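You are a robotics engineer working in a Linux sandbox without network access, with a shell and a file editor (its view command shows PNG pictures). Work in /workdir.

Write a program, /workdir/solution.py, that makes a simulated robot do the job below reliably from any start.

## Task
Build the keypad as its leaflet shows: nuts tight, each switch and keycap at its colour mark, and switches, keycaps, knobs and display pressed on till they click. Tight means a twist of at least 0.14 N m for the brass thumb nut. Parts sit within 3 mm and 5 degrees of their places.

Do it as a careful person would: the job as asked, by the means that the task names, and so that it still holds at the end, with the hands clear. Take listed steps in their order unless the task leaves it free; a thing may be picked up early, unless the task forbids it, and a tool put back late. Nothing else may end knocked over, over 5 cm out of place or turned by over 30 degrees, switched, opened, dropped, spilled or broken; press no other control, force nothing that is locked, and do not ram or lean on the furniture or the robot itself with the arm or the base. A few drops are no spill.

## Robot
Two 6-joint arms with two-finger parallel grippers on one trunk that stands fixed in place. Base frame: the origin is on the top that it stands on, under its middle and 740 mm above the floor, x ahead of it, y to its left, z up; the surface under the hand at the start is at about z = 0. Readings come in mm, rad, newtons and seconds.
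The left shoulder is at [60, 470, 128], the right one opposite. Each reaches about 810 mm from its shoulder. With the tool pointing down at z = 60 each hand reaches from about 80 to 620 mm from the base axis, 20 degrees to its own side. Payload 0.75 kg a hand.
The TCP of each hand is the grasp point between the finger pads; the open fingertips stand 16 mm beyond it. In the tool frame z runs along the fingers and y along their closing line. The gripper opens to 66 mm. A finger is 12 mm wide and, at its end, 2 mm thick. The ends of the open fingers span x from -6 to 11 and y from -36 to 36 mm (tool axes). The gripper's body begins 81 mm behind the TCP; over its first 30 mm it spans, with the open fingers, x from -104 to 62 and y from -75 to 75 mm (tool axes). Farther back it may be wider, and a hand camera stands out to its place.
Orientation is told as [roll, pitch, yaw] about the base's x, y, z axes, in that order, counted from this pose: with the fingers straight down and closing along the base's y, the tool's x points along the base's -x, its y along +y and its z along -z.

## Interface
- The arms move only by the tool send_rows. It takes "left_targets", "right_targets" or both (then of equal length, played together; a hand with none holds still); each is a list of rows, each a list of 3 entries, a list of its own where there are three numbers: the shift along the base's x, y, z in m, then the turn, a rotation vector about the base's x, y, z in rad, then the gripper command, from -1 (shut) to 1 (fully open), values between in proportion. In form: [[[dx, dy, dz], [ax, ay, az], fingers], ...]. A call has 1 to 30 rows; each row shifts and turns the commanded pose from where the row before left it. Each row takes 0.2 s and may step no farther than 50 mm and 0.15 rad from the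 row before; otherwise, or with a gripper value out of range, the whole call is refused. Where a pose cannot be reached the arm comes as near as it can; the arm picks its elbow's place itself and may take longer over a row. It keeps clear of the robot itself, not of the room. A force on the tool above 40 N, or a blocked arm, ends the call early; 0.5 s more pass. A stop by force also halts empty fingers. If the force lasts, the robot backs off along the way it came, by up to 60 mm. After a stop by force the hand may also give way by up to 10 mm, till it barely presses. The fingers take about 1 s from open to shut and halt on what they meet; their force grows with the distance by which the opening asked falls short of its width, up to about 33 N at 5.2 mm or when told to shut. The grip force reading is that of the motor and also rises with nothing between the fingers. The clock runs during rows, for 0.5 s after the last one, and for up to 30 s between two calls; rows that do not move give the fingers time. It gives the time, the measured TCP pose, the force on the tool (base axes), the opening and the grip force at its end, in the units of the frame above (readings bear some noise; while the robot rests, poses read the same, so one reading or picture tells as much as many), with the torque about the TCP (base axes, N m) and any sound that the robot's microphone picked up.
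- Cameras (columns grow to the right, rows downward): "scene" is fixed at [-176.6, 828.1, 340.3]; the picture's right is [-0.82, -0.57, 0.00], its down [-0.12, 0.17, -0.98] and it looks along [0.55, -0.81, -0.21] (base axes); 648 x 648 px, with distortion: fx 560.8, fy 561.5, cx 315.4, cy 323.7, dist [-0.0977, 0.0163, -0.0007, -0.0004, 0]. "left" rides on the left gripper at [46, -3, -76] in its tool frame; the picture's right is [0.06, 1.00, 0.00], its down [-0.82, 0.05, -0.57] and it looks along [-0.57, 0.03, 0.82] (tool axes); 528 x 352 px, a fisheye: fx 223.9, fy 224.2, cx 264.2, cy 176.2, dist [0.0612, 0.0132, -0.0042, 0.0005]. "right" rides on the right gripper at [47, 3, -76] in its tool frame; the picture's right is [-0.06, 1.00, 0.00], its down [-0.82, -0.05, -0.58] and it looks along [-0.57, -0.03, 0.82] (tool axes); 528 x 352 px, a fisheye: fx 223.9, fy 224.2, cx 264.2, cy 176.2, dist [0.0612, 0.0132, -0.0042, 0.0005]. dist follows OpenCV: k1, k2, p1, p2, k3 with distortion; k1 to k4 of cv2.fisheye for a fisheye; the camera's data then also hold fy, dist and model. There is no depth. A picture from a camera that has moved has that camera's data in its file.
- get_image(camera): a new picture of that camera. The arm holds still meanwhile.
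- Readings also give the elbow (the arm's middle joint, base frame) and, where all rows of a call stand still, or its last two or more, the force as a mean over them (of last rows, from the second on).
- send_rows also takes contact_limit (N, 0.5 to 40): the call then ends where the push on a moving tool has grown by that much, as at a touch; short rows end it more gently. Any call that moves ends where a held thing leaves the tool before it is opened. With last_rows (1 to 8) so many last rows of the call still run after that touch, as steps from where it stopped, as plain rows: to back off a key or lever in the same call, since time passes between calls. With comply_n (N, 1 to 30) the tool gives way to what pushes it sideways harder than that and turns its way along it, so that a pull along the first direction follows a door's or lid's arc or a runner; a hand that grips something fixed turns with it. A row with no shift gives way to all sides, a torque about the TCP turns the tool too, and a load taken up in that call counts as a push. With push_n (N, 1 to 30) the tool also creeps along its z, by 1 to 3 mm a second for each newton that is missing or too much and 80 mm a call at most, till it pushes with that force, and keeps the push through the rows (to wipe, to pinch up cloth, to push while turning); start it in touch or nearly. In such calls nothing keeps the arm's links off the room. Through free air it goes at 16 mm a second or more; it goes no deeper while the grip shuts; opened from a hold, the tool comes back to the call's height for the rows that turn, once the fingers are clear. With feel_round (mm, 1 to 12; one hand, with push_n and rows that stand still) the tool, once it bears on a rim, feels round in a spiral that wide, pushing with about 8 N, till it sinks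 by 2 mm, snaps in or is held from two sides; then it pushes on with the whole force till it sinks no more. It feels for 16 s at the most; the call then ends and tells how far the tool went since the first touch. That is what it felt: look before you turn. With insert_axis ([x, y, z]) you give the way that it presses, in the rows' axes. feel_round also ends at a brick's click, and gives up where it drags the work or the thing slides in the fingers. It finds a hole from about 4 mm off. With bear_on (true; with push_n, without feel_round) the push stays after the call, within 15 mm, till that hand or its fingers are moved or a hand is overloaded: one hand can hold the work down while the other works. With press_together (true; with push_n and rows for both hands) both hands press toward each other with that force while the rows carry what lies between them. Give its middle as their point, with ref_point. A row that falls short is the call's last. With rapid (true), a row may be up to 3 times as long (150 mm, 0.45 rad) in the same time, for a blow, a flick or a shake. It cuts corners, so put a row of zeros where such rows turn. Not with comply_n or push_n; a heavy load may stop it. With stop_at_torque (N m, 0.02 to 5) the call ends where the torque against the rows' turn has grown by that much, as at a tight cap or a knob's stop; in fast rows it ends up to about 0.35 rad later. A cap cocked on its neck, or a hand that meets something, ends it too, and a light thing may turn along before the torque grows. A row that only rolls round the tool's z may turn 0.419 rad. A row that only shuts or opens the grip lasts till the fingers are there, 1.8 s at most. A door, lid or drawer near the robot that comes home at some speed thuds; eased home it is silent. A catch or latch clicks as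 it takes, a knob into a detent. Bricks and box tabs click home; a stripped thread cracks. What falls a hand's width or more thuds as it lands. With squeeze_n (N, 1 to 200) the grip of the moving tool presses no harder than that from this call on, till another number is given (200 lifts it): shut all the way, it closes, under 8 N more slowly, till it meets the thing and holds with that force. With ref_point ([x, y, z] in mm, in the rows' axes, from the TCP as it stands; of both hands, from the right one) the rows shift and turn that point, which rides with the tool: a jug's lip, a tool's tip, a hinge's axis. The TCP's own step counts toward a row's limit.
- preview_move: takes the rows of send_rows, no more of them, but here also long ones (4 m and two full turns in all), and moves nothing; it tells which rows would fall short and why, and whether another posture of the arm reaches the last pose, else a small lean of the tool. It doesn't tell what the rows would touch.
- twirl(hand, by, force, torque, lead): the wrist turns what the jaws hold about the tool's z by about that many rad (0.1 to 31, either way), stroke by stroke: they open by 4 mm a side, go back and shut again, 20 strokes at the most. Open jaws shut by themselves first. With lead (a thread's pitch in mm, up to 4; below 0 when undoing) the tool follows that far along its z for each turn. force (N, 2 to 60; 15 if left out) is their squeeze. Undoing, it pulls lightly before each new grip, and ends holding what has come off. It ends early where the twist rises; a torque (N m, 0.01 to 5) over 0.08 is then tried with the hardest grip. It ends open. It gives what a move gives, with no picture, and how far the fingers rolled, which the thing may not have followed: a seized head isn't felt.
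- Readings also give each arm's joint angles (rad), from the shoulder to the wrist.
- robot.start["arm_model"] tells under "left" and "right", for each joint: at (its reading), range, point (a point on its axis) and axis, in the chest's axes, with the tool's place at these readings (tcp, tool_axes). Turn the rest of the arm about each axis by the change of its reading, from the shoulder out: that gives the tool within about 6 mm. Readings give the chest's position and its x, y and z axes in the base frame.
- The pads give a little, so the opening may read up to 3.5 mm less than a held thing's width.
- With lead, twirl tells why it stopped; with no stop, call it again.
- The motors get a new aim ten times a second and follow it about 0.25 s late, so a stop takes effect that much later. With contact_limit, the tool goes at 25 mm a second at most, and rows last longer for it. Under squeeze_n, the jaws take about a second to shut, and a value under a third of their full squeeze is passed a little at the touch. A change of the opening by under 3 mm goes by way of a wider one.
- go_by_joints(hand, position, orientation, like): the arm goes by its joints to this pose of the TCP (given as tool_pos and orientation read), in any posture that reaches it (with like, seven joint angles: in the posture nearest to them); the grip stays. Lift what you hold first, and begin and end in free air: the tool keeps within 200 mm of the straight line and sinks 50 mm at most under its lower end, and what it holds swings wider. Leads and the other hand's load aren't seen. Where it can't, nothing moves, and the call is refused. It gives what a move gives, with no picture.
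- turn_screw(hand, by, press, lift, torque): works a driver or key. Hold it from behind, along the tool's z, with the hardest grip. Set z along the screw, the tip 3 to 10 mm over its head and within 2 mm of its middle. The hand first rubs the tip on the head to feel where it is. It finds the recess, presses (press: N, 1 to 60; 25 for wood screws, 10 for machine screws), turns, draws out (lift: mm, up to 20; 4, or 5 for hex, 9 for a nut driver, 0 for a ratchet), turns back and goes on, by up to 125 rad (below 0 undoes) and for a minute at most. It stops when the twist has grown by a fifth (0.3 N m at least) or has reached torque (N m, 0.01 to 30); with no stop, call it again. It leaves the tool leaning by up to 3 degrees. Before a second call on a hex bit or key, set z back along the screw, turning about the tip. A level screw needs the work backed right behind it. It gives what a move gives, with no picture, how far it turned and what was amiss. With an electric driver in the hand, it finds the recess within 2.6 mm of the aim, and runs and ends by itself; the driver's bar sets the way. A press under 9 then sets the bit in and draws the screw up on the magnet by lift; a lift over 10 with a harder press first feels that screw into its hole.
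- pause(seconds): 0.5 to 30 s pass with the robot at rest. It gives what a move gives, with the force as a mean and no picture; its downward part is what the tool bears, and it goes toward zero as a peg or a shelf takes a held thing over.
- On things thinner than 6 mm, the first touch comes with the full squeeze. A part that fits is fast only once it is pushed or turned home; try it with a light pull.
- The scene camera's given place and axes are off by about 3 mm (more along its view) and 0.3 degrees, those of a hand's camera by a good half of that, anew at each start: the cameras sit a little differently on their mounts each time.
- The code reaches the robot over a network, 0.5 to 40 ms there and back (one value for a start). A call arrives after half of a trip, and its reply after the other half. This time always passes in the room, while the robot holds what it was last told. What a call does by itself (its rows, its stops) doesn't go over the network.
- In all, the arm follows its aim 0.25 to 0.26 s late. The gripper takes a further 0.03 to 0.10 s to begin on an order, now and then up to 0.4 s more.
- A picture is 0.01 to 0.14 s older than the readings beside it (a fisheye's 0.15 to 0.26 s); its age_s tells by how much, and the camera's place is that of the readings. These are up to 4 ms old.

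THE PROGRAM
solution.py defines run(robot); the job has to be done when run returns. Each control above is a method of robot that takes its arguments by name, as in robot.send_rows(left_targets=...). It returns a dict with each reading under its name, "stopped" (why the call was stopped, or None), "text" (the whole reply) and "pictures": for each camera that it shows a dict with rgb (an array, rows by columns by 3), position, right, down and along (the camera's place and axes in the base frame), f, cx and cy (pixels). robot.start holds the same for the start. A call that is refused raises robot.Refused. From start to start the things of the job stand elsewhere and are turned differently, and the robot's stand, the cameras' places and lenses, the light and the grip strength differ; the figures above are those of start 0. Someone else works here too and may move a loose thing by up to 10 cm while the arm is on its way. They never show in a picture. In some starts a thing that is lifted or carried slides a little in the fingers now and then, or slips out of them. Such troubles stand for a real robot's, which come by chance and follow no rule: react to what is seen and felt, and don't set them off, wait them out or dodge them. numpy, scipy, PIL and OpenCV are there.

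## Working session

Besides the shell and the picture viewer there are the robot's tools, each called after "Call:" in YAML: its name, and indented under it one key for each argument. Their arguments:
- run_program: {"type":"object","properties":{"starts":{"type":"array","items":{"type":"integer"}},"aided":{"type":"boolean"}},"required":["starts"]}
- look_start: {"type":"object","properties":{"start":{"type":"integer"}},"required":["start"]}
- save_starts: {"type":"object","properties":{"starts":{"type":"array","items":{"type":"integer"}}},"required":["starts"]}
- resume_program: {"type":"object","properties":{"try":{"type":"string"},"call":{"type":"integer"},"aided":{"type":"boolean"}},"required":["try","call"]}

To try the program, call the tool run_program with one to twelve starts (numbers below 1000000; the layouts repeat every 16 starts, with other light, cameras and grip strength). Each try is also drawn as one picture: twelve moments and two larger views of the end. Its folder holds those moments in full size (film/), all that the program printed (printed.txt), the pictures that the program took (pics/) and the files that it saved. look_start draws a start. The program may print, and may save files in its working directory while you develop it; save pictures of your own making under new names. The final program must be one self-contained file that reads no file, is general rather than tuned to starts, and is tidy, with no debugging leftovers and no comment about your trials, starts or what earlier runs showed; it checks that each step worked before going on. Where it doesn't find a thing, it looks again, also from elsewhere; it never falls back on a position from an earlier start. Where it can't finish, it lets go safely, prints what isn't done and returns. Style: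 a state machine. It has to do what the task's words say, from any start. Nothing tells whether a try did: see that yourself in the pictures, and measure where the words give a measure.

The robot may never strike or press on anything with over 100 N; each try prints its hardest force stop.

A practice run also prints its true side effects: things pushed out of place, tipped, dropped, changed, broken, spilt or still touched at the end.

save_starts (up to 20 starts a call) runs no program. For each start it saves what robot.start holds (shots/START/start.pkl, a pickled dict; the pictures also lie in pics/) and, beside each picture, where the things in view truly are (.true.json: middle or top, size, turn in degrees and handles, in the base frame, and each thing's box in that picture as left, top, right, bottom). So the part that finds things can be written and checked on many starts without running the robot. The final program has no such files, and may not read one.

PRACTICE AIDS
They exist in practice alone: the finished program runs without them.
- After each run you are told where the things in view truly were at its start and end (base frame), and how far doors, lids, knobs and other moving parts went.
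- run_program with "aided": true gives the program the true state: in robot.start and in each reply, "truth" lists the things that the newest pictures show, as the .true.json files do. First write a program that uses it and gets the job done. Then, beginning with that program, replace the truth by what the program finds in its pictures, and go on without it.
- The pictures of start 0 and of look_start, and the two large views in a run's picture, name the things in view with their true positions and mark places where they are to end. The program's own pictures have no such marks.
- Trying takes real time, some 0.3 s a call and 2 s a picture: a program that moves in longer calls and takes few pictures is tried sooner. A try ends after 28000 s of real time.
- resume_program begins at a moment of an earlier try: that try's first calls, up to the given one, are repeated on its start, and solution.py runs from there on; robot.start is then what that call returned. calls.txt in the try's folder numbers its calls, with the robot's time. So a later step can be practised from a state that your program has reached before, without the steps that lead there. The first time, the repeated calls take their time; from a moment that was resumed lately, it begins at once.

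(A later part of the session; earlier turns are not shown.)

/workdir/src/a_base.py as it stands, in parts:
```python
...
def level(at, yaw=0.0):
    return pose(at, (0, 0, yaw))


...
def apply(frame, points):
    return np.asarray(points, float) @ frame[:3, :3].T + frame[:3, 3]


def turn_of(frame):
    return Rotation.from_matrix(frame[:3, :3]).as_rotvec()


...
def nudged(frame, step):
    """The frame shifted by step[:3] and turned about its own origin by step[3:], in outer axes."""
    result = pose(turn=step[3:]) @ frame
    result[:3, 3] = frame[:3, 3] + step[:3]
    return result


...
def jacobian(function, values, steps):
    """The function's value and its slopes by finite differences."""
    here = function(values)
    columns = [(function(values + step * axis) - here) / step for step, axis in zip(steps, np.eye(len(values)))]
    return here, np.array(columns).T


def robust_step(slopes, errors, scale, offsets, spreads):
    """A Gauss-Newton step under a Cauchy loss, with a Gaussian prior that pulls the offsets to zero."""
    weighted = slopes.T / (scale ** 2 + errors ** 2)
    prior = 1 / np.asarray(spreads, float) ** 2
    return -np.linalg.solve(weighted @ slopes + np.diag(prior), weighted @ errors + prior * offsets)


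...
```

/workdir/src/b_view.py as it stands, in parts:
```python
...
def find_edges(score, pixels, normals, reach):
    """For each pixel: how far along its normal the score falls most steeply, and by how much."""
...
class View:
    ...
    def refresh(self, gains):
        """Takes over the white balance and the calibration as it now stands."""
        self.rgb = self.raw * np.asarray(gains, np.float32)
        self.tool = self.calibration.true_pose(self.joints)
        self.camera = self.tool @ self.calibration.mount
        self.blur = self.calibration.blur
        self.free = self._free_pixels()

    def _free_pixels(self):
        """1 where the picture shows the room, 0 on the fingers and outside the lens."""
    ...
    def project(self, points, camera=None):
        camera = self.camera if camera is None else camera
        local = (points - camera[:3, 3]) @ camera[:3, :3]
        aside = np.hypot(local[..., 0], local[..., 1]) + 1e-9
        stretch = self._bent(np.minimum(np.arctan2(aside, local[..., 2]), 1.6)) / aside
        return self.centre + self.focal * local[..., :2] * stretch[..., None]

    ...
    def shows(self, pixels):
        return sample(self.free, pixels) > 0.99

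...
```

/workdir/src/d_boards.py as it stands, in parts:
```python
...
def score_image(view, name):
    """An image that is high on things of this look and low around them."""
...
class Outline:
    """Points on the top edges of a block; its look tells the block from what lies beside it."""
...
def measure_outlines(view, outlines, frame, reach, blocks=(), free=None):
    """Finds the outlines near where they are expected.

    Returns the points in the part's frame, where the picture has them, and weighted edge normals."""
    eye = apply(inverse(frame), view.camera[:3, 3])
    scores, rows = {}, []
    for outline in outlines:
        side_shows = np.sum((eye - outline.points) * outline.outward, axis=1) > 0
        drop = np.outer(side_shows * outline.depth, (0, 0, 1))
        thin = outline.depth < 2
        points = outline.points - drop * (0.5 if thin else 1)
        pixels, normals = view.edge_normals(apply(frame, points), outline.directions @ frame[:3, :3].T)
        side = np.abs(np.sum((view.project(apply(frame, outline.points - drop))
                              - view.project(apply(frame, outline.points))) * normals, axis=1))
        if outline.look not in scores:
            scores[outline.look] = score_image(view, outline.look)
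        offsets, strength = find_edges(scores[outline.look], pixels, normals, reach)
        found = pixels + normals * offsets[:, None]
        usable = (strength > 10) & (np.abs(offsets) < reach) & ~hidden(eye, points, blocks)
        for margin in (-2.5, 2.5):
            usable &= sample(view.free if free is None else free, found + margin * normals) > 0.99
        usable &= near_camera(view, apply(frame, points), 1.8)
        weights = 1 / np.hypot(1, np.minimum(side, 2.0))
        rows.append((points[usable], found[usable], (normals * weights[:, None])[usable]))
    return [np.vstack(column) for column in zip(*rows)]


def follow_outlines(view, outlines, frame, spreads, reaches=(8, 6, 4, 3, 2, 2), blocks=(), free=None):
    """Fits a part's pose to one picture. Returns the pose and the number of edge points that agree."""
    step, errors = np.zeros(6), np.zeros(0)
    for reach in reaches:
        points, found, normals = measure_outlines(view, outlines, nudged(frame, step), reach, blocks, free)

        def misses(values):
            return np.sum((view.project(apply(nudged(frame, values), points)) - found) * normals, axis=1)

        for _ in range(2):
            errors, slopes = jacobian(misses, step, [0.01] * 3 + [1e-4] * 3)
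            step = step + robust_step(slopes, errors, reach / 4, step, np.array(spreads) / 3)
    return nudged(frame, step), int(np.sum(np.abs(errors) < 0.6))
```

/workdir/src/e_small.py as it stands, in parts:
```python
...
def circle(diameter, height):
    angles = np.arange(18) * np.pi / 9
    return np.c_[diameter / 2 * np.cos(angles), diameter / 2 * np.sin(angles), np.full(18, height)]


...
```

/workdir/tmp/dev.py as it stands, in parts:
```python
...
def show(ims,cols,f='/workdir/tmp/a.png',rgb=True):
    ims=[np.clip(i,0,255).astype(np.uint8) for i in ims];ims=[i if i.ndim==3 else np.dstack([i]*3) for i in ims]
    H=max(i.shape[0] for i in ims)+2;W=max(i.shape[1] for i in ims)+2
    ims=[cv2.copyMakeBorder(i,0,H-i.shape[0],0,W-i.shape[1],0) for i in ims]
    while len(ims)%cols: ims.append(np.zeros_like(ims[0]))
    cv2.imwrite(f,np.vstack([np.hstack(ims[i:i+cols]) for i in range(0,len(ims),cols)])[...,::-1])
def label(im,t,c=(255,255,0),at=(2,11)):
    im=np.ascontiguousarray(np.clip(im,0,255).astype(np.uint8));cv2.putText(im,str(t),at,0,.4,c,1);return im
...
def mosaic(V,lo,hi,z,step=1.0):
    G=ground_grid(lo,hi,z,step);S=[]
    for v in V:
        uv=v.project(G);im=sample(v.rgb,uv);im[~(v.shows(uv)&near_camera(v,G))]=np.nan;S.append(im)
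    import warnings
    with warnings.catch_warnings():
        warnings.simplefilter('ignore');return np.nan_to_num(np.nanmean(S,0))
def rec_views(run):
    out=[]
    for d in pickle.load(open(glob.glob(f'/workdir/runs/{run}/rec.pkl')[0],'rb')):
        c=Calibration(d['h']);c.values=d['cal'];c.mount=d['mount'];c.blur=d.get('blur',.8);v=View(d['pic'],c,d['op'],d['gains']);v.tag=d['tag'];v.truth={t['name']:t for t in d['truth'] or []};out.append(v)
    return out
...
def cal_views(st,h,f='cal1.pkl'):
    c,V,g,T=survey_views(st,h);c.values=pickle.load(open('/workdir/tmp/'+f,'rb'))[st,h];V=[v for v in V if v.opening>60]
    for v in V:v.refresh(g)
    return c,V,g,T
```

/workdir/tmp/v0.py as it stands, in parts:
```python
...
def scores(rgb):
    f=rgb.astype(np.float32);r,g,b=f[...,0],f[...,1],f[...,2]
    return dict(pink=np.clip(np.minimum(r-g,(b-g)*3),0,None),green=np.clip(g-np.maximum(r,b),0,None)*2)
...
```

```bash
cd /workdir; cat tmp/dev.py tmp/exp.py; cat tmp/t8.py; cat runs/011_start0/solution.py; cat solution.py
```

```text
import glob,pickle,sys,time,os
import numpy as np
np.set_printoptions(precision=2,suppress=True,linewidth=200)
for _f in sorted(glob.glob('/workdir/src/[a-y]_*.py')): exec(compile(open(_f).read(),_f,'exec'))
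def survey_data(st):
    f=glob.glob(f'/workdir/runs/01[12]_start{st}/data.pkl')[0];return pickle.load(open(f,'rb'))
def survey_views(st,h):
    D=survey_data(st);c=Calibration(h)
    V=[View(d['pic'],c,d['r'][h+'_opening']) for d in D['data'] if d['h']==h]
    op=[v for v in V if v.opening>60];fit_mount(c,op);g=white_balance(op)
    for v in V: v.refresh(g)
    T={}
    for t in D['start']['truth']+sum([d['truth'] for d in D['data']],[]):
        n=t['name']
        if 'nut' in n: n+=str(int(t['centre'][1])//20)
        T.setdefault(n,t)
    return c,V,g,T
def show(ims,cols,f='/workdir/tmp/a.png',rgb=True):
    ims=[np.clip(i,0,255).astype(np.uint8) for i in ims];ims=[i if i.ndim==3 else np.dstack([i]*3) for i in ims]
    H=max(i.shape[0] for i in ims)+2;W=max(i.shape[1] for i in ims)+2
    ims=[cv2.copyMakeBorder(i,0,H-i.shape[0],0,W-i.shape[1],0) for i in ims]
    while len(ims)%cols: ims.append(np.zeros_like(ims[0]))
    cv2.imwrite(f,np.vstack([np.hstack(ims[i:i+cols]) for i in range(0,len(ims),cols)])[...,::-1])
def label(im,t,c=(255,255,0),at=(2,11)):
    im=np.ascontiguousarray(np.clip(im,0,255).astype(np.uint8));cv2.putText(im,str(t),at,0,.4,c,1);return im
HH={'left':{'pink':(22,.5),'orange':(22,2),'green':(16,8)},'right':{'red':(13,3),'yellow':(13,2),'green':(13,3),'blue':(13,3),'orange':(22,2),'purple':(12,3)}}
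def mosaic(V,lo,hi,z,step=1.0):
    G=ground_grid(lo,hi,z,step);S=[]
    for v in V:
        uv=v.project(G);im=sample(v.rgb,uv);im[~(v.shows(uv)&near_camera(v,G))]=np.nan;S.append(im)
    import warnings
    with warnings.catch_warnings():
        warnings.simplefilter('ignore');return np.nan_to_num(np.nanmean(S,0))
def rec_views(run):
    out=[]
    for d in pickle.load(open(glob.glob(f'/workdir/runs/{run}/rec.pkl')[0],'rb')):
        c=Calibration(d['h']);c.values=d['cal'];c.mount=d['mount'];c.blur=d.get('blur',.8);v=View(d['pic'],c,d['op'],d['gains']);v.tag=d['tag'];v.truth={t['name']:t for t in d['truth'] or []};out.append(v)
    return out
def crop(v,at,r=32,s=5):
    c=v.project(np.array(at,float));g=np.stack(np.meshgrid(np.arange(-r,r,1/s),np.arange(-r,r,1/s)),-1)
    return cv2.remap(v.rgb,(c-g).astype(np.float32),None,cv2.INTER_CUBIC)
def cal_views(st,h,f='cal1.pkl'):
    c,V,g,T=survey_views(st,h);c.values=pickle.load(open('/workdir/tmp/'+f,'rb'))[st,h];V=[v for v in V if v.opening>60]
    for v in V:v.refresh(g)
    return c,V,g,T
# experiment helpers: exec'd inside solution.py during development
exec(open('/workdir/tmp/dev.py').read())
LOG=open('log.txt','w');REC=[]
def log(*a): print(*a,file=LOG,flush=True)
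def start_no(): return int(os.getcwd().split('start')[-1])
def calibrated(robot,st=None):
    st=start_no() if st is None else st;A={};cal=pickle.load(open('/workdir/tmp/cal1.pkl','rb'))
    for h in('left','right'):
        a=Arm(robot,h);c,V,g,T=survey_views(st,h);c.values=cal[st,h];a.calibration=c;a.gains=g;A[h]=a
    return A['left'],A['right']
def snap(a,tag=''):
    r=a.robot.get_image(camera=a.side);p=r['pictures'][a.side]
    REC.append(dict(h=a.side,pic=p,tag=tag,op=float(a.reading('opening')),truth=r.get('truth'),cal=a.calibration.values.copy(),mount=a.calibration.mount,gains=a.gains,blur=a.calibration.blur))
    pickle.dump(REC,open('rec.pkl','wb'));a.truth={t['name']:t for t in r.get('truth') or []}
    return View(p,a.calibration,float(a.reading('opening')),a.gains)
def state(a,tag=''):
    t=a.true_pose();log(tag,'t=%.1f'%a.reply['time'],'true',t[:3,3],'aim-read',step_to(a.read_pose(),a.aim)*[1,1,1,1e3,1e3,1e3],'F',a.reading('contact_force'),'op',a.reading('opening'),a.reading('finger_force'),'stop',a.reply['stopped'])
def aimed(at,yaw,pitch,dist):
    "tool pose that looks at 'at' from pitch (>0: fingers lean forward), camera 'dist' away, target 15deg off the tool axis"
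    R=level((0,0,0),yaw)@pose(turn=(0,-pitch,0))@hand_down((0,0,0))
    p=np.array([46,0,-76])+dist*np.array([-np.sin(.3),0,np.cos(.3)])
    R[:3,3]=np.array(at)-R[:3,:3]@p;return R
from dev import *
import collections
P=collections.defaultdict(list);ims=[]
for st in range(16):
    c,V,g,T=cal_views(st,'right')
    for n,t in T.items():
        k='switch' if 'key switch' in n else 'cap' if 'keycap' in n else 'nut' if 'nut' in n else None
        if k is None or t['tilt']>0: continue
        S=SHAPES[k];f=S.resting(np.array(t['centre']),t['foot_top_z'][0],np.radians(t['yaw']));m=apply(f,S.middle)
        W=[v for v in V if near_camera(v,m,1) and v.shows(v.project(m+np.array([(14,0,0),(-14,0,0),(0,14,0),(0,-14,0)]))).all()]
        for v in sorted(W,key=lambda v:np.linalg.norm(v.camera[:3,3]-m))[:2]:
            p=Patch(v,m,22);F=fit_shape([p],S,f,[6,6,0,0,0,0],(5,5,3,2,1,0));cv=p.cover(S,F);col=p.face_colours(cv,p.filled_in(p.around(cv,0)));a=cv.sum((0,1))[1:]
            b=np.argmax(a*(S.materials[1:]==BODY));P[n.split()[0]].append(col[b])
            if k=='switch': P['black'].append(col[np.argmax(a*(S.materials[1:]==BLACK))])
for k,v in P.items():
    v=np.array(v);h=cv2.cvtColor(v[None].astype(np.float32),cv2.COLOR_RGB2HSV)[0];h[:,0]=(h[:,0]+60)%360-60;print(k,len(v),np.median(v,0).round(),'hue',np.percentile(h[:,0],[3,50,97]),'sat',np.percentile(h[:,1],[3,50,97]),'val',np.percentile(h[:,2],[3,50,97]))
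def strange(v):
    k=int(55*v.focal[0]/v.camera[2,3])|1
    t=np.dstack([v.rgb,np.ones_like(v.free)])*v.free[...,None];t=cv2.blur(t,(41,41));fill=t[...,:3]/(t[...,3:]+1e-6)
    B=cv2.medianBlur(np.clip(np.where(v.free[...,None]>0,v.rgb,fill)*.8,0,255).astype(np.uint8),k)/np.float32(.8)
    kk=np.clip((v.rgb*B).sum(2)/((B*B).sum(2)+1),.8,1)[...,None]
    e=((v.rgb-kk*B)@CONTRAST.T);return np.log1p((e*e).sum(2)/15**2).astype(np.float32)
for st in (0,2,3,6,8,11,13,14):
    c,V,g,T=cal_views(st,'right');G=ground_grid((0,-570),(520,60),13,1.5);S=0;N=0
    for v in V:
        uv=v.project(G);ok=v.shows(uv)&near_camera(v,G);S=S+ok*sample(strange(v),uv);N=N+ok
    ims.append(label(np.dstack([S/np.maximum(N,1)*70]*3)+(N==0)[...,None]*[0,0,90],st))
show(ims,4)
import sys; sys.path.insert(0,'/workdir/tmp')
from base import *
RS=[(330,-430,150,0),(400,-300,150,0),(400,-150,150,0),(300,-30,150,.6),(330,-60,130,1.57),(230,-60,150,1.57),(230,-170,150,1.57),(230,-300,150,1.57),(260,-420,150,1.57),(250,-330,100,2.9),(200,-170,100,2.9),(300,-250,80,1.57),(320,-220,80,0),(330,-300,80,-1.57),(200,-250,150,-1.57),(260,-480,150,-1.57)]
LS=[(400,290,150,0),(290,290,150,0),(300,290,90,1.57),(380,250,90,.3),(400,130,150,0),(330,250,100,-1.57),(330,100,150,-1.57),(280,20,130,-1.57),(200,120,150,-1.57),(250,280,100,-2.9),(250,100,130,-.5),(300,400,150,0)]
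def run(robot):
    R=Arm(robot,'right');L=Arm(robot,'left')
    for x,y,z,a in LS: L.go([x,y,z],[0,0,a],hold=1);L.pic()
    R.r=L.r
    for x,y,z,a in RS: R.go([x,y,z],[0,0,a],hold=1);R.pic()
    R.go([330,-100,120],[0,0,0])
    for g in (.3,-.4,-1):
        R.go(R.cp,g=g,hold=3);R.pic()
    save(robot)
exec(open('/workdir/tmp/exp.py').read())
def run(robot):
    L,R=calibrated(robot);st=start_no()
    def tour(a,name,at,views):
        for yaw,pitch,dist in views:
            try: a.go(aimed(at,yaw,pitch,dist),rest=2);snap(a,(name,at))
            except Trouble as e: log(name,e)
    std=[(0,-.2,125),(0,.6,108),(1.57,.6,108),(.8,.2,115)]
    if st==0:
        for n,at in (('green switch',(251,-343,15)),('white switch',(219,-270,15)),('brown switch',(165,-148,8)),('red cap',(281,-199,13)),('nut',(364,-163,14)),('knob',(365,-269,15)),('display',(418,-85,12))): tour(R,n,at,std)
        tour(R,'case',(257,-105,18),[(1.57,.6,115),(.8,.6,115),(2.4,.5,120)])
        R.go(hand_down((300,-330,150)))
        L.reply=R.reply
        tour(L,'case',(257,115,18),[(-1.57,.6,115),(-.8,.6,115),(-2.4,.5,120),(-1.57,-.1,140)])
        tour(L,'case',(250,86,18),[(0,.6,120),(-1.57,.3,120)])
        tour(L,'pcb',(450,255,15),[(0,.4,115),(-1.57,.6,115),(-1.57,-.1,125)])
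        tour(L,'pcb',(450,153,12),[(0,.5,115),(-1.57,.6,115),(0,0,125)])
        tour(L,'plate',(392,290,22),[(0,.5,115),(0,-.2,130),(-1.57,0,125)])
    else:
        for n,at in (('green switch',(185,-349,8)),('red switch',(235,-300,15)),('white switch',(180,-230,7))): tour(R,n,at,std+[(2.6,.5,115),(-1.2,.5,115)])
```

View /workdir/start0/pics/000_scene.png

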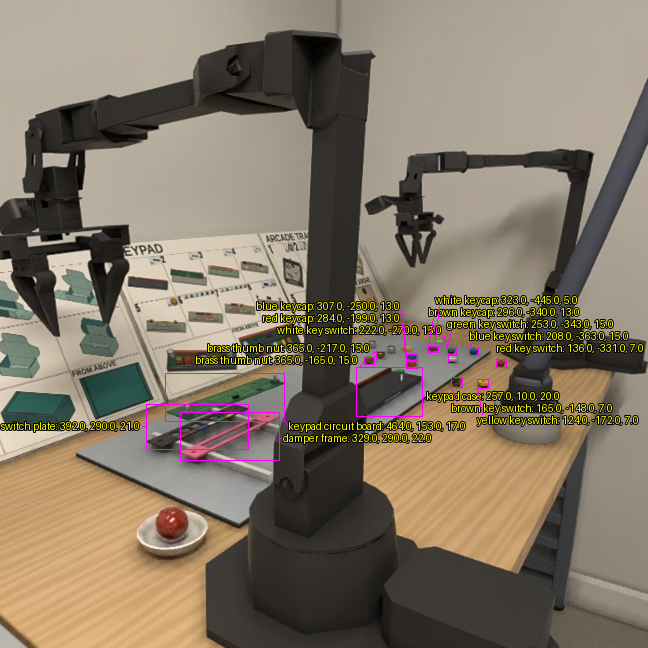

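```bash
cd /workdir/tmp; cat > t9.py <<'E'
from dev import *
ims=[]
for st in range(16):
    V=cal_views(st,'left')[1]+cal_views(st,'right')[1]
    T={**cal_views(st,'left')[3],**cal_views(st,'right')[3]}
    m=mosaic(V,(0,-570),(540,450),14,1.6)[::-1,::-1]
    ims.append(label(m,st))
    print(st,[(n[:12],t['centre'],t.get('yaw'),t.get('tilt')) for n,t in T.items() if any(k in n for k in('case','board','damper','plate'))])
show(ims[:9],3,'/workdir/tmp/lay_a.png');show(ims[9:],3,'/workdir/tmp/lay_b.png')
E
time python t9.py
```

```text
0 [('keypad case', [257.0, 10.0, 20.0], -90.0, 0), ('keypad circu', [464.0, 153.0, 17.0], 87.0, 0), ('damper frame', [329.0, 290.0, 22.0], -90.0, 0), ('switch plate', [392.0, 290.0, 21.0], -90.0, 0)]
1 [('keypad case', [347.0, -48.0, 20.0], -7.0, 0), ('keypad circu', [250.0, 273.0, 29.0], -90.0, 0), ('damper frame', [331.0, 273.0, 22.0], -90.0, 0), ('switch plate', [394.0, 273.0, 21.0], -90.0, 0)]
2 [('keypad case', [275.0, 1.0, 20.0], -88.0, 0), ('keypad circu', [256.0, 281.0, 29.0], -88.0, 0), ('damper frame', [337.0, 284.0, 22.0], -88.0, 0), ('switch plate', [401.0, 286.0, 21.0], -88.0, 0)]
3 [('keypad case', [427.0, 59.0, 20.0], -77.0, 0), ('keypad circu', [248.0, 290.0, 29.0], -90.0, 0), ('damper frame', [329.0, 290.0, 22.0], -90.0, 0), ('switch plate', [392.0, 290.0, 21.0], -90.0, 0)]
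4 [('keypad case', [288.0, 9.0, 19.0], -5.0, 0), ('keypad circu', [279.0, 287.0, 29.0], -92.0, 0), ('damper frame', [360.0, 284.0, 22.0], -92.0, 0), ('switch plate', [423.0, 282.0, 21.0], -92.0, 0)]
5 [('keypad case', [231.0, -15.0, 20.0], 152.0, 0), ('keypad circu', [198.0, 290.0, 29.0], -90.0, 0), ('damper frame', [279.0, 290.0, 22.0], -90.0, 0), ('switch plate', [342.0, 290.0, 21.0], -90.0, 0)]
6 [('keypad case', [363.0, 10.0, 20.0], 3.0, 0), ('keypad circu', [457.0, 195.0, 17.0], -90.0, 0), ('damper frame', [329.0, 290.0, 22.0], -90.0, 0), ('switch plate', [392.0, 290.0, 21.0], -90.0, 0)]
7 [('keypad case', [257.0, 10.0, 20.0], -90.0, 0), ('keypad circu', [487.0, 79.0, 17.0], -98.0, 11), ('damper frame', [329.0, 290.0, 22.0], -90.0, 0), ('switch plate', [392.0, 290.0, 21.0], -90.0, 0)]
8 [('keypad case', [411.0, 25.0, 20.0], 91.0, 0), ('keypad circu', [248.0, 290.0, 29.0], -90.0, 0), ('damper frame', [329.0, 290.0, 22.0], -90.0, 0), ('switch plate', [392.0, 290.0, 21.0], -90.0, 0)]
9 [('keypad case', [276.0, 50.0, 19.0], -178.0, 0), ('keypad circu', [261.0, 281.0, 29.0], -90.0, 0), ('damper frame', [342.0, 280.0, 22.0], -90.0, 0), ('switch plate', [405.0, 280.0, 21.0], -90.0, 0)]
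10 [('keypad case', [287.0, 45.0, 20.0], -8.0, 0), ('keypad circu', [241.0, 290.0, 29.0], -90.0, 0), ('damper frame', [322.0, 290.0, 22.0], -90.0, 0), ('switch plate', [385.0, 289.0, 21.0], -90.0, 0)]
11 [('keypad case', [402.0, -40.0, 20.0], -150.0, 0), ('keypad circu', [266.0, 287.0, 29.0], -90.0, 0), ('damper frame', [347.0, 287.0, 22.0], -90.0, 0), ('switch plate', [410.0, 287.0, 21.0], -90.0, 0)]
12 [('keypad case', [374.0, 2.0, 20.0], -10.0, 0), ('keypad circu', [248.0, 290.0, 29.0], -90.0, 0), ('damper frame', [329.0, 290.0, 22.0], -90.0, 0), ('switch plate', [392.0, 290.0, 21.0], -90.0, 0)]
13 [('keypad case', [204.0, -45.0, 19.0], -180.0, 1), ('keypad circu', [248.0, 290.0, 29.0], -90.0, 0), ('damper frame', [329.0, 290.0, 22.0], -90.0, 0), ('switch plate', [392.0, 290.0, 21.0], -90.0, 0)]
14 [('keypad case', [282.0, -21.0, 19.0], 172.0, 0), ('keypad circu', [151.0, 175.0, 9.0], -90.0, 0), ('damper frame', [329.0, 290.0, 22.0], -90.0, 0), ('switch plate', [392.0, 290.0, 21.0], -90.0, 0)]
15 [('keypad case', [393.0, 54.0, 19.0], 7.0, 0), ('keypad circu', [236.0, 290.0, 29.0], -90.0, 0), ('damper frame', [317.0, 290.0, 22.0], -90.0, 0), ('switch plate', [381.0, 290.0, 21.0], -90.0, 0)]
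real	1m1.644s
user	0m57.317s
sys	0m3.829s
```

View /workdir/tmp/lay_a.png

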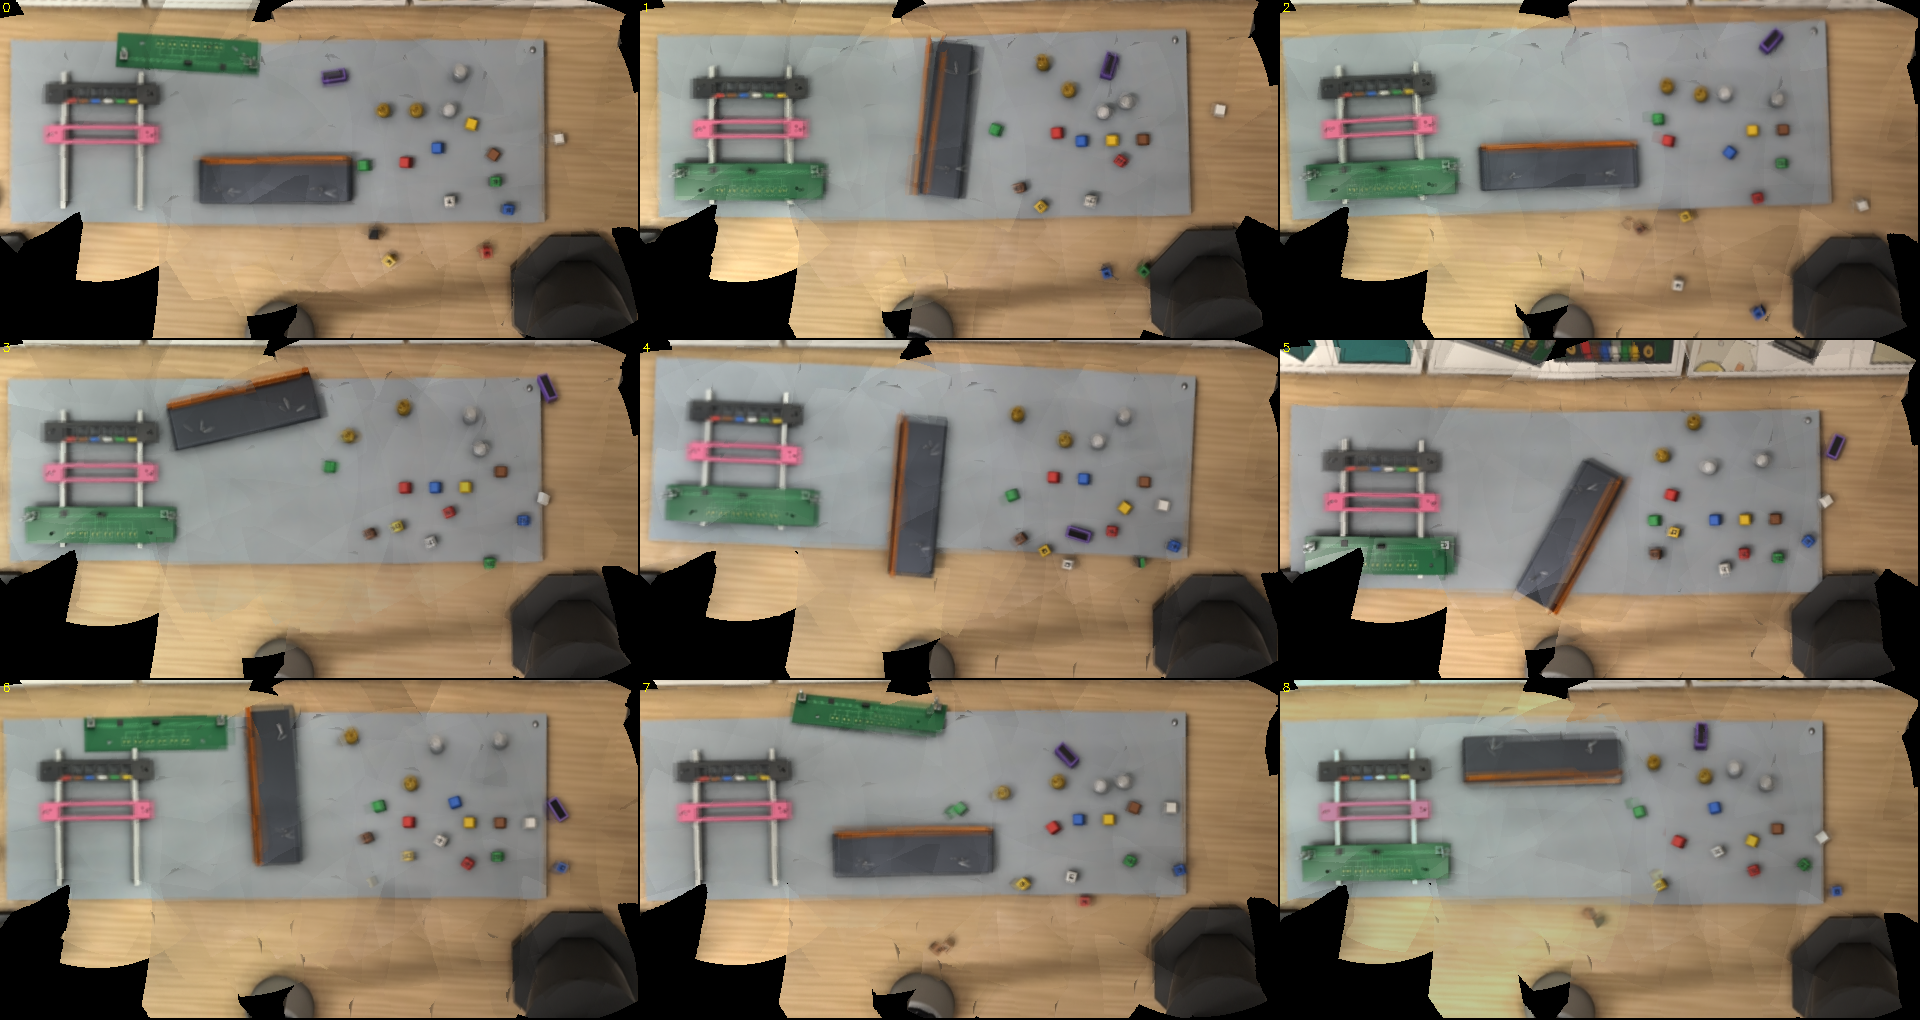

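View /workdir/tmp/lay_b.png

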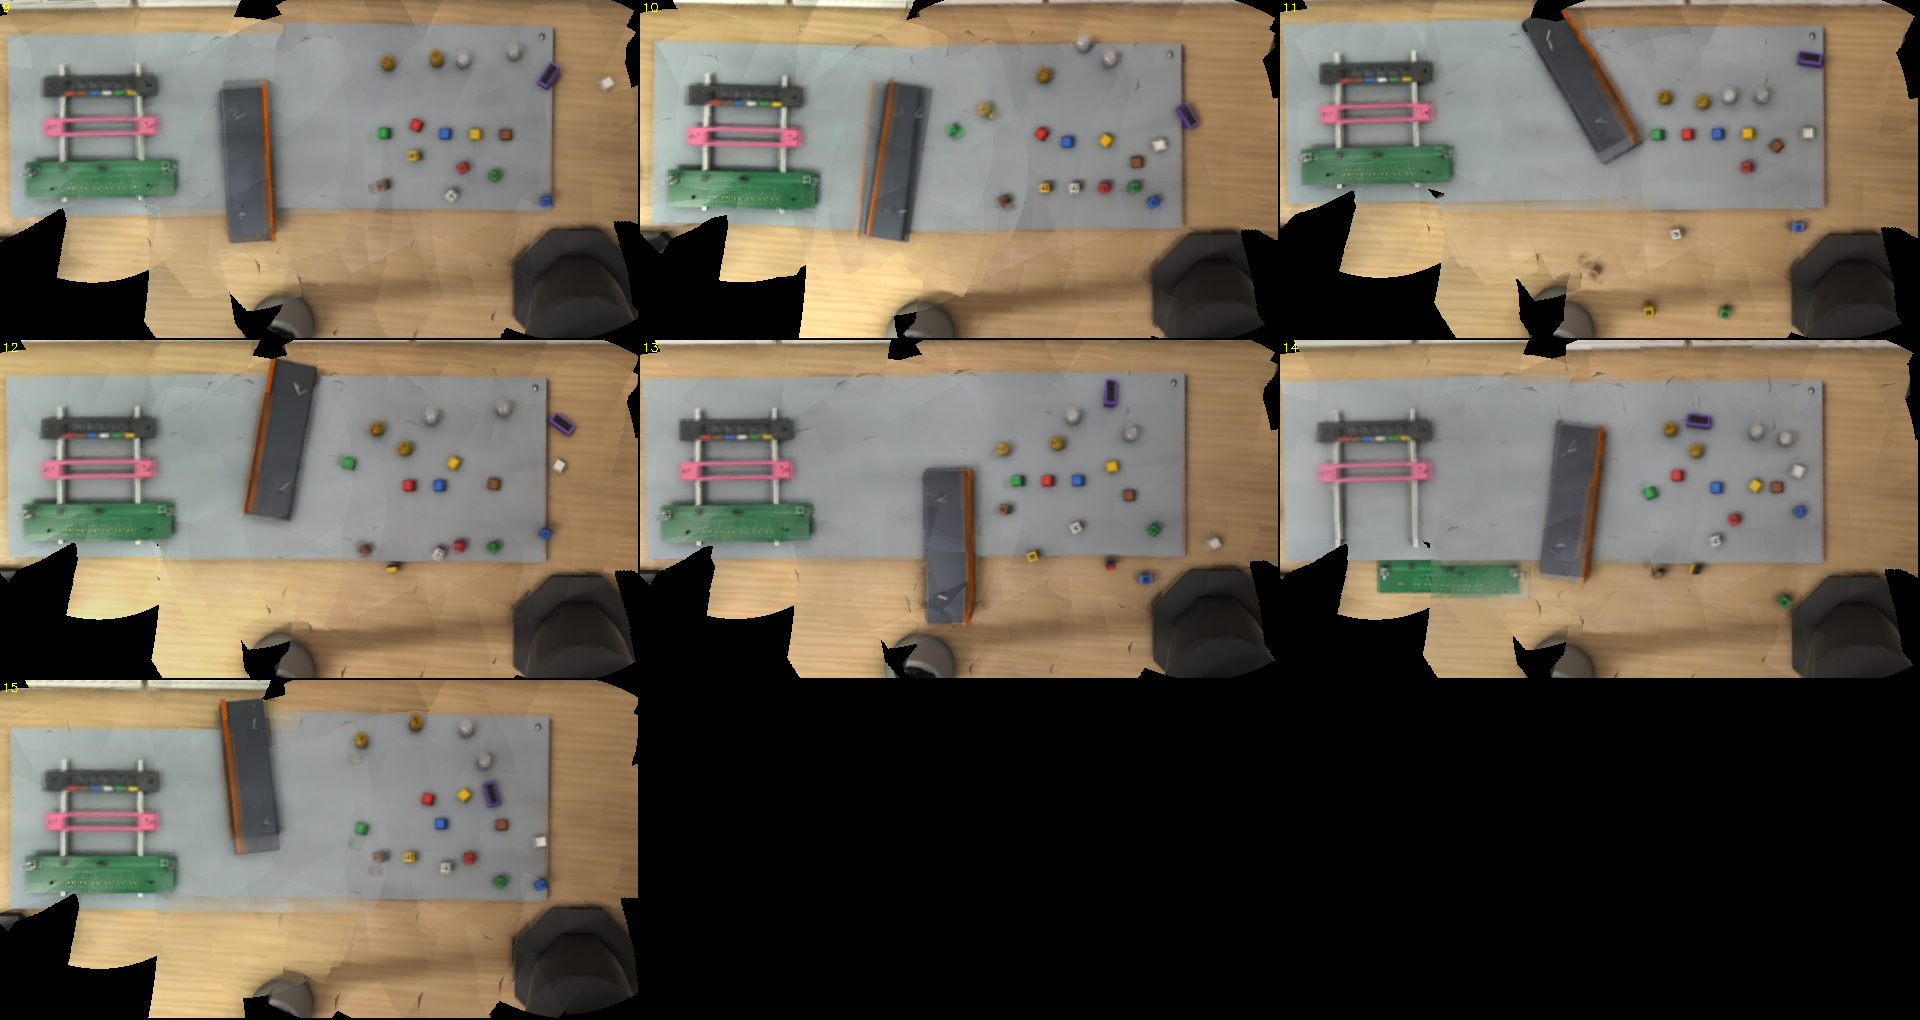

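```bash
cd /workdir/tmp
cat > t10.py <<'E'
from dev import *
V=rec_views('013_start0')
W=[v for v in V if v.tag[0] in('case','pcb','plate')]
print(len(W),[v.tag[0] for v in W])
show([cv2.resize(v.rgb[::-1,::-1],None,fx=1.2,fy=1.2,interpolation=cv2.INTER_CUBIC) for v in [W[i] for i in (0,3,7,9,10,13,15,16,17)]],3)
E
python t10.py
```

```text
18 ['case', 'case', 'case', 'case', 'case', 'case', 'case', 'case', 'case', 'pcb', 'pcb', 'pcb', 'pcb', 'pcb', 'pcb', 'plate', 'plate', 'plate']
```

View /workdir/tmp/a.png

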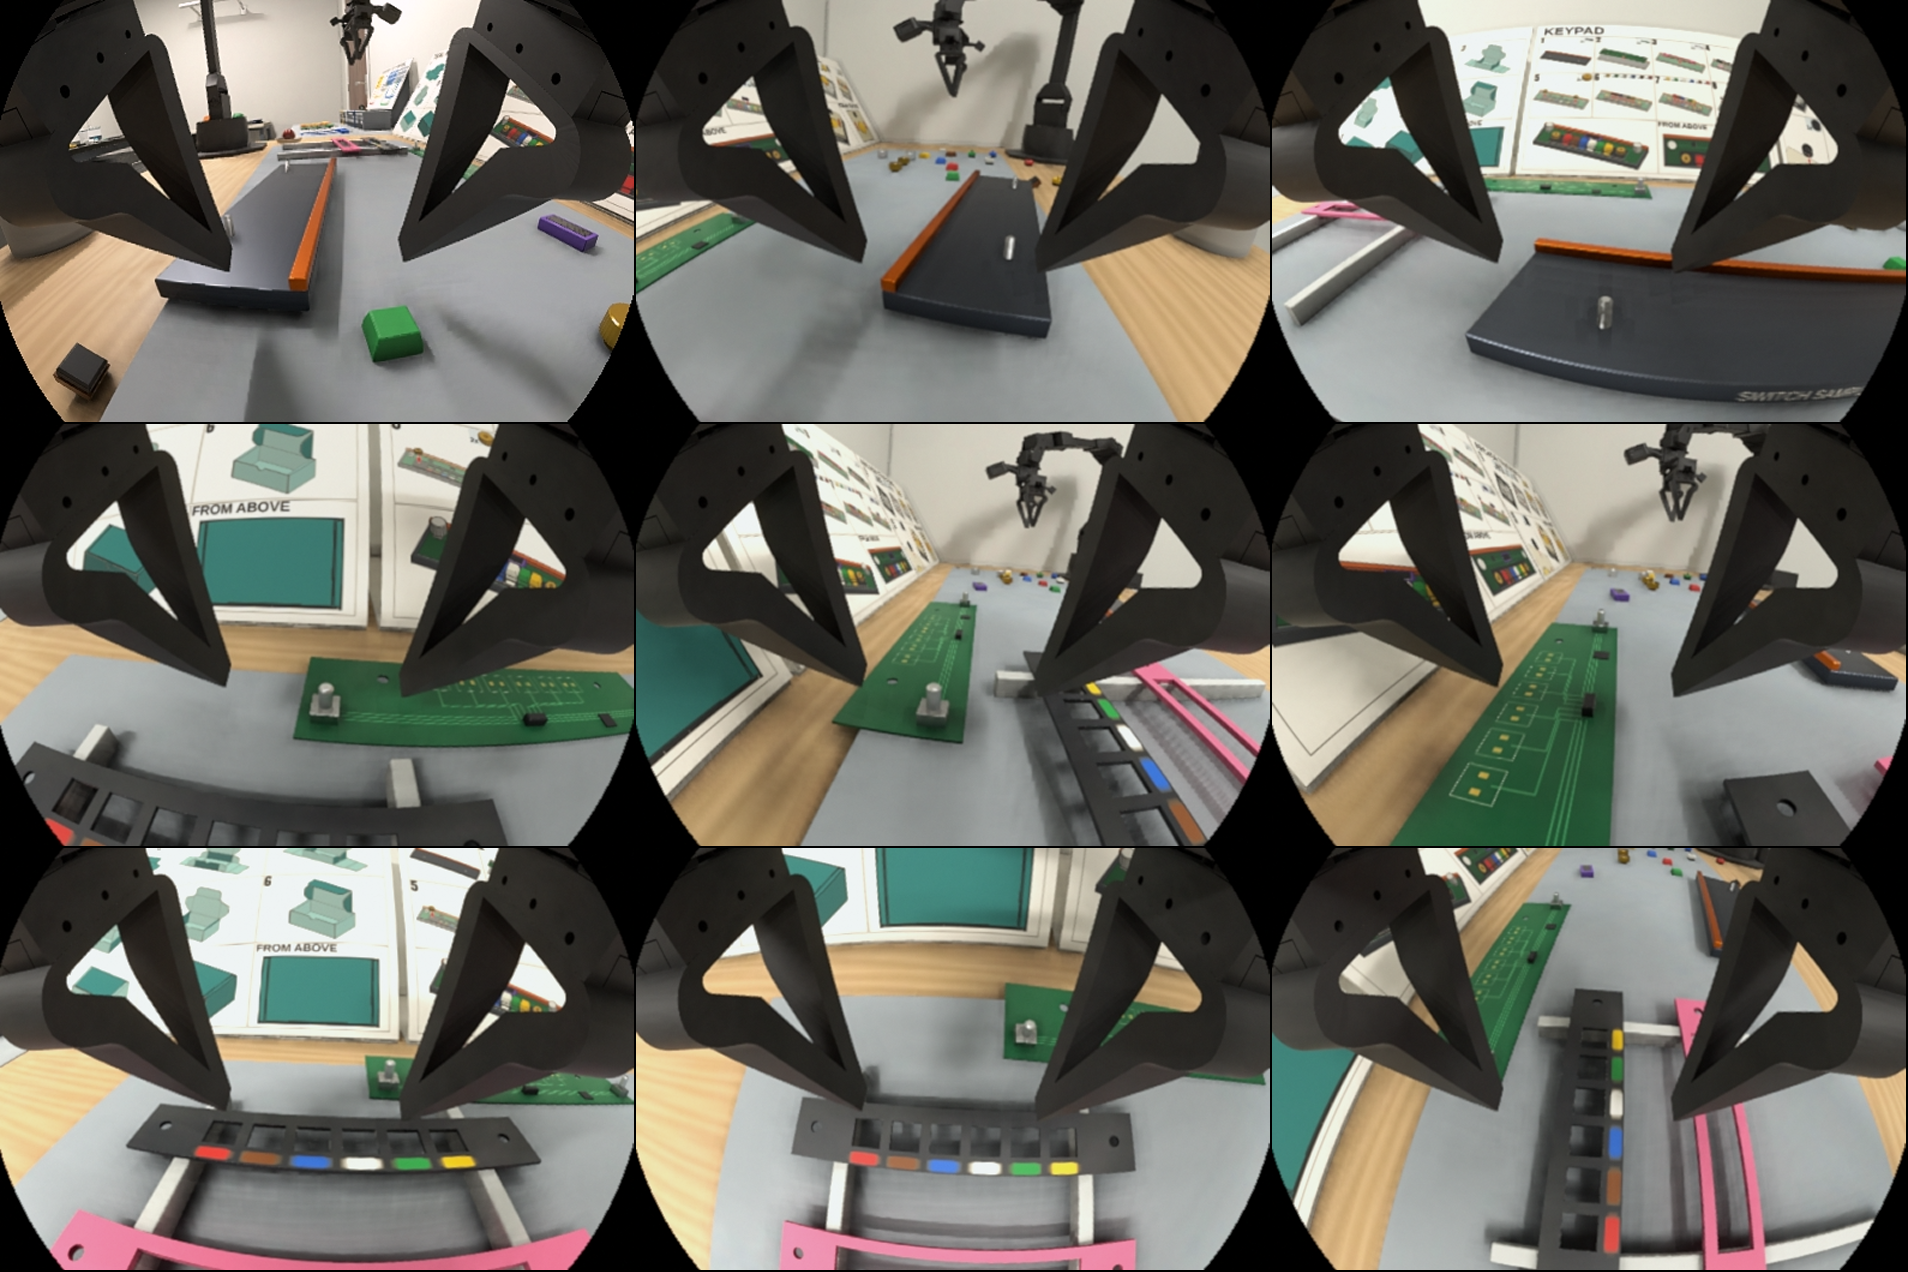

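```bash
cd /workdir/src; python - <<'E'
s=open('d_boards.py').read()
i=s.index('def follow_outlines')
s=s[:i]+'''def follow_outlines(views, outlines, frame, spreads, reaches=(8, 6, 4, 3, 2, 2), blocks=(), free=None):
    """Fits a part's pose to pictures. Returns the pose and the number of edge points that agree."""
    step, errors = np.zeros(6), np.zeros(0)
    for reach in reaches:
        measured = [measure_outlines(view, outlines, nudged(frame, step), reach, blocks, free) for view in views]

        def misses(values):
            trial = nudged(frame, values)
            return np.concatenate([np.sum((view.project(apply(trial, points)) - found) * normals, axis=1)
                                   for view, (points, found, normals) in zip(views, measured)])

        for _ in range(2):
            errors, slopes = jacobian(misses, step, [0.01] * 3 + [1e-4] * 3)
            step = step + robust_step(slopes, errors, reach / 4, step, np.array(spreads) / 3)
    return nudged(frame, step), int(np.sum(np.abs(errors) < 0.6))
'''
s=s.replace('''    scores, rows = {}, []
''','''    rows = []
''').replace('''        if outline.look not in scores:
            scores[outline.look] = score_image(view, outline.look)
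        offsets, strength = find_edges(scores[outline.look], pixels, normals, reach)''','''        if outline.look not in view.scores:
            view.scores[outline.look] = score_image(view, outline.look)
        offsets, strength = find_edges(view.scores[outline.look], pixels, normals, reach)''')
open('d_boards.py','w').write(s)
s=open('b_view.py').read()
s=s.replace('''        self.free = self._free_pixels()
''','''        self.free = self._free_pixels()
        self.scores = {}
''')
open('b_view.py','w').write(s)
E
cd ../tmp; cat > t11.py <<'E'
from dev import *
V=rec_views('013_start0')
KX=(np.arange(6)-2.5)*19.05
M={'case':[Outline('dark',(0,0),(244,70),10,10),Outline('orange',(0,32),(244,6),15.5,5.5)],
 'pcb':[Outline('green',(0,0),(232,56),1.6,1.6)],
 'plate':[Outline('dark',(0,0),(176,31),2,2)]+[Outline('bright',(x,-12.5),(14.5,5.5),2,step=1.5) for x in KX],
 'damper':[Outline('pink',(0,0),(172,28),3,3),Outline('pink',(0,0),(112,16),3,3,hole=True)]}
N={'case':'keypad case','pcb':'keypad circuit board','plate':'switch plate','damper':'damper frame'}
ims=[]
def ortho(v,F,c,z,r=(22,22),s=6):
    g=np.stack(np.meshgrid(np.arange(-r[0],r[0],1/s),-np.arange(-r[1],r[1],1/s)),-1)+c
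    im=cv2.remap(v.rgb,v.project(apply(F,np.dstack([g,np.full(g.shape[:2],z)]))).astype(np.float32),None,cv2.INTER_CUBIC)
    im=np.clip(im,0,255).astype(np.uint8).copy()
    for k in range(-20,21,5):
        cv2.circle(im,(int((r[0]+k)*s),int(r[1]*s)),1,(0,255,255),-1);cv2.circle(im,(int(r[0]*s),int((r[1]+k)*s)),1,(0,255,255),-1)
    return im
for st,h in((0,'left'),(2,'left'),(5,'left')):
  c,W,g,T=cal_views(st,h)
  if st==0: W=W+[v for v in V if v.tag[0] in('pcb','plate')]
  for k in ('pcb','plate','damper'):
    t=T[N[k]];F=level(np.r_[t['centre'][:2],t['foot_top_z'][0]],np.radians(t['yaw']))
    F,n=follow_outlines(W,M[k],F,[10,10,2,.02,.02,.05],(12,10,8,6,4,3,2,2));print(st,k,t['centre'],F[:3,3],np.degrees(turn_of(F)),n)
    z={'pcb':1.6,'plate':2,'damper':3}[k];y={'pcb':-13,'plate':0,'damper':0}[k]
    for x in(-76,76):
        p=apply(F,(x,y,z));U=[v for v in W if v.shows(v.project(p))[0]]
        v=min(U,key=lambda v:np.linalg.norm(v.camera[:3,3]-p)**2/(v.camera[2,3]-p[2]))
        G,n=follow_outlines([v],M[k],F,[2,2,1,.005,.005,.01],(4,3,2,2))
        ims.append(label(ortho(v,G,(x,y),z),f'{st}{k}{x} {n}'))
show(ims,6)
E
python t11.py
```

```text
0 pcb [464.0, 153.0, 17.0] [457.28 147.19   7.41] [ 1.93  1.11 86.44] 1146
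0 plate [392.0, 290.0, 21.0] [387.64 285.09  20.07] [ -0.54   0.49 -90.61] 1428
0 damper [329.0, 290.0, 22.0] [323.69 285.78  20.25] [  0.47  -0.38 -90.56] 1397
2 pcb [256.0, 281.0, 29.0] [253.72 286.82  19.5 ] [ -0.61   0.29 -87.42] 595
2 plate [401.0, 286.0, 21.0] [399.68 292.11  19.99] [ -0.34   0.32 -87.47] 986
2 damper [337.0, 284.0, 22.0] [335.48 289.36  20.38] [  0.3   -0.51 -87.48] 958
5 pcb [198.0, 290.0, 29.0] [199.05 287.87  19.41] [  0.02   0.17 -90.82] 342Traceback (most recent call last):
  File "/workdir/tmp/t11.py", line 26, in <module>
    v=min(U,key=lambda v:np.linalg.norm(v.camera[:3,3]-p)**2/(v.camera[2,3]-p[2]))
ValueError: min() iterable argument is empty
```

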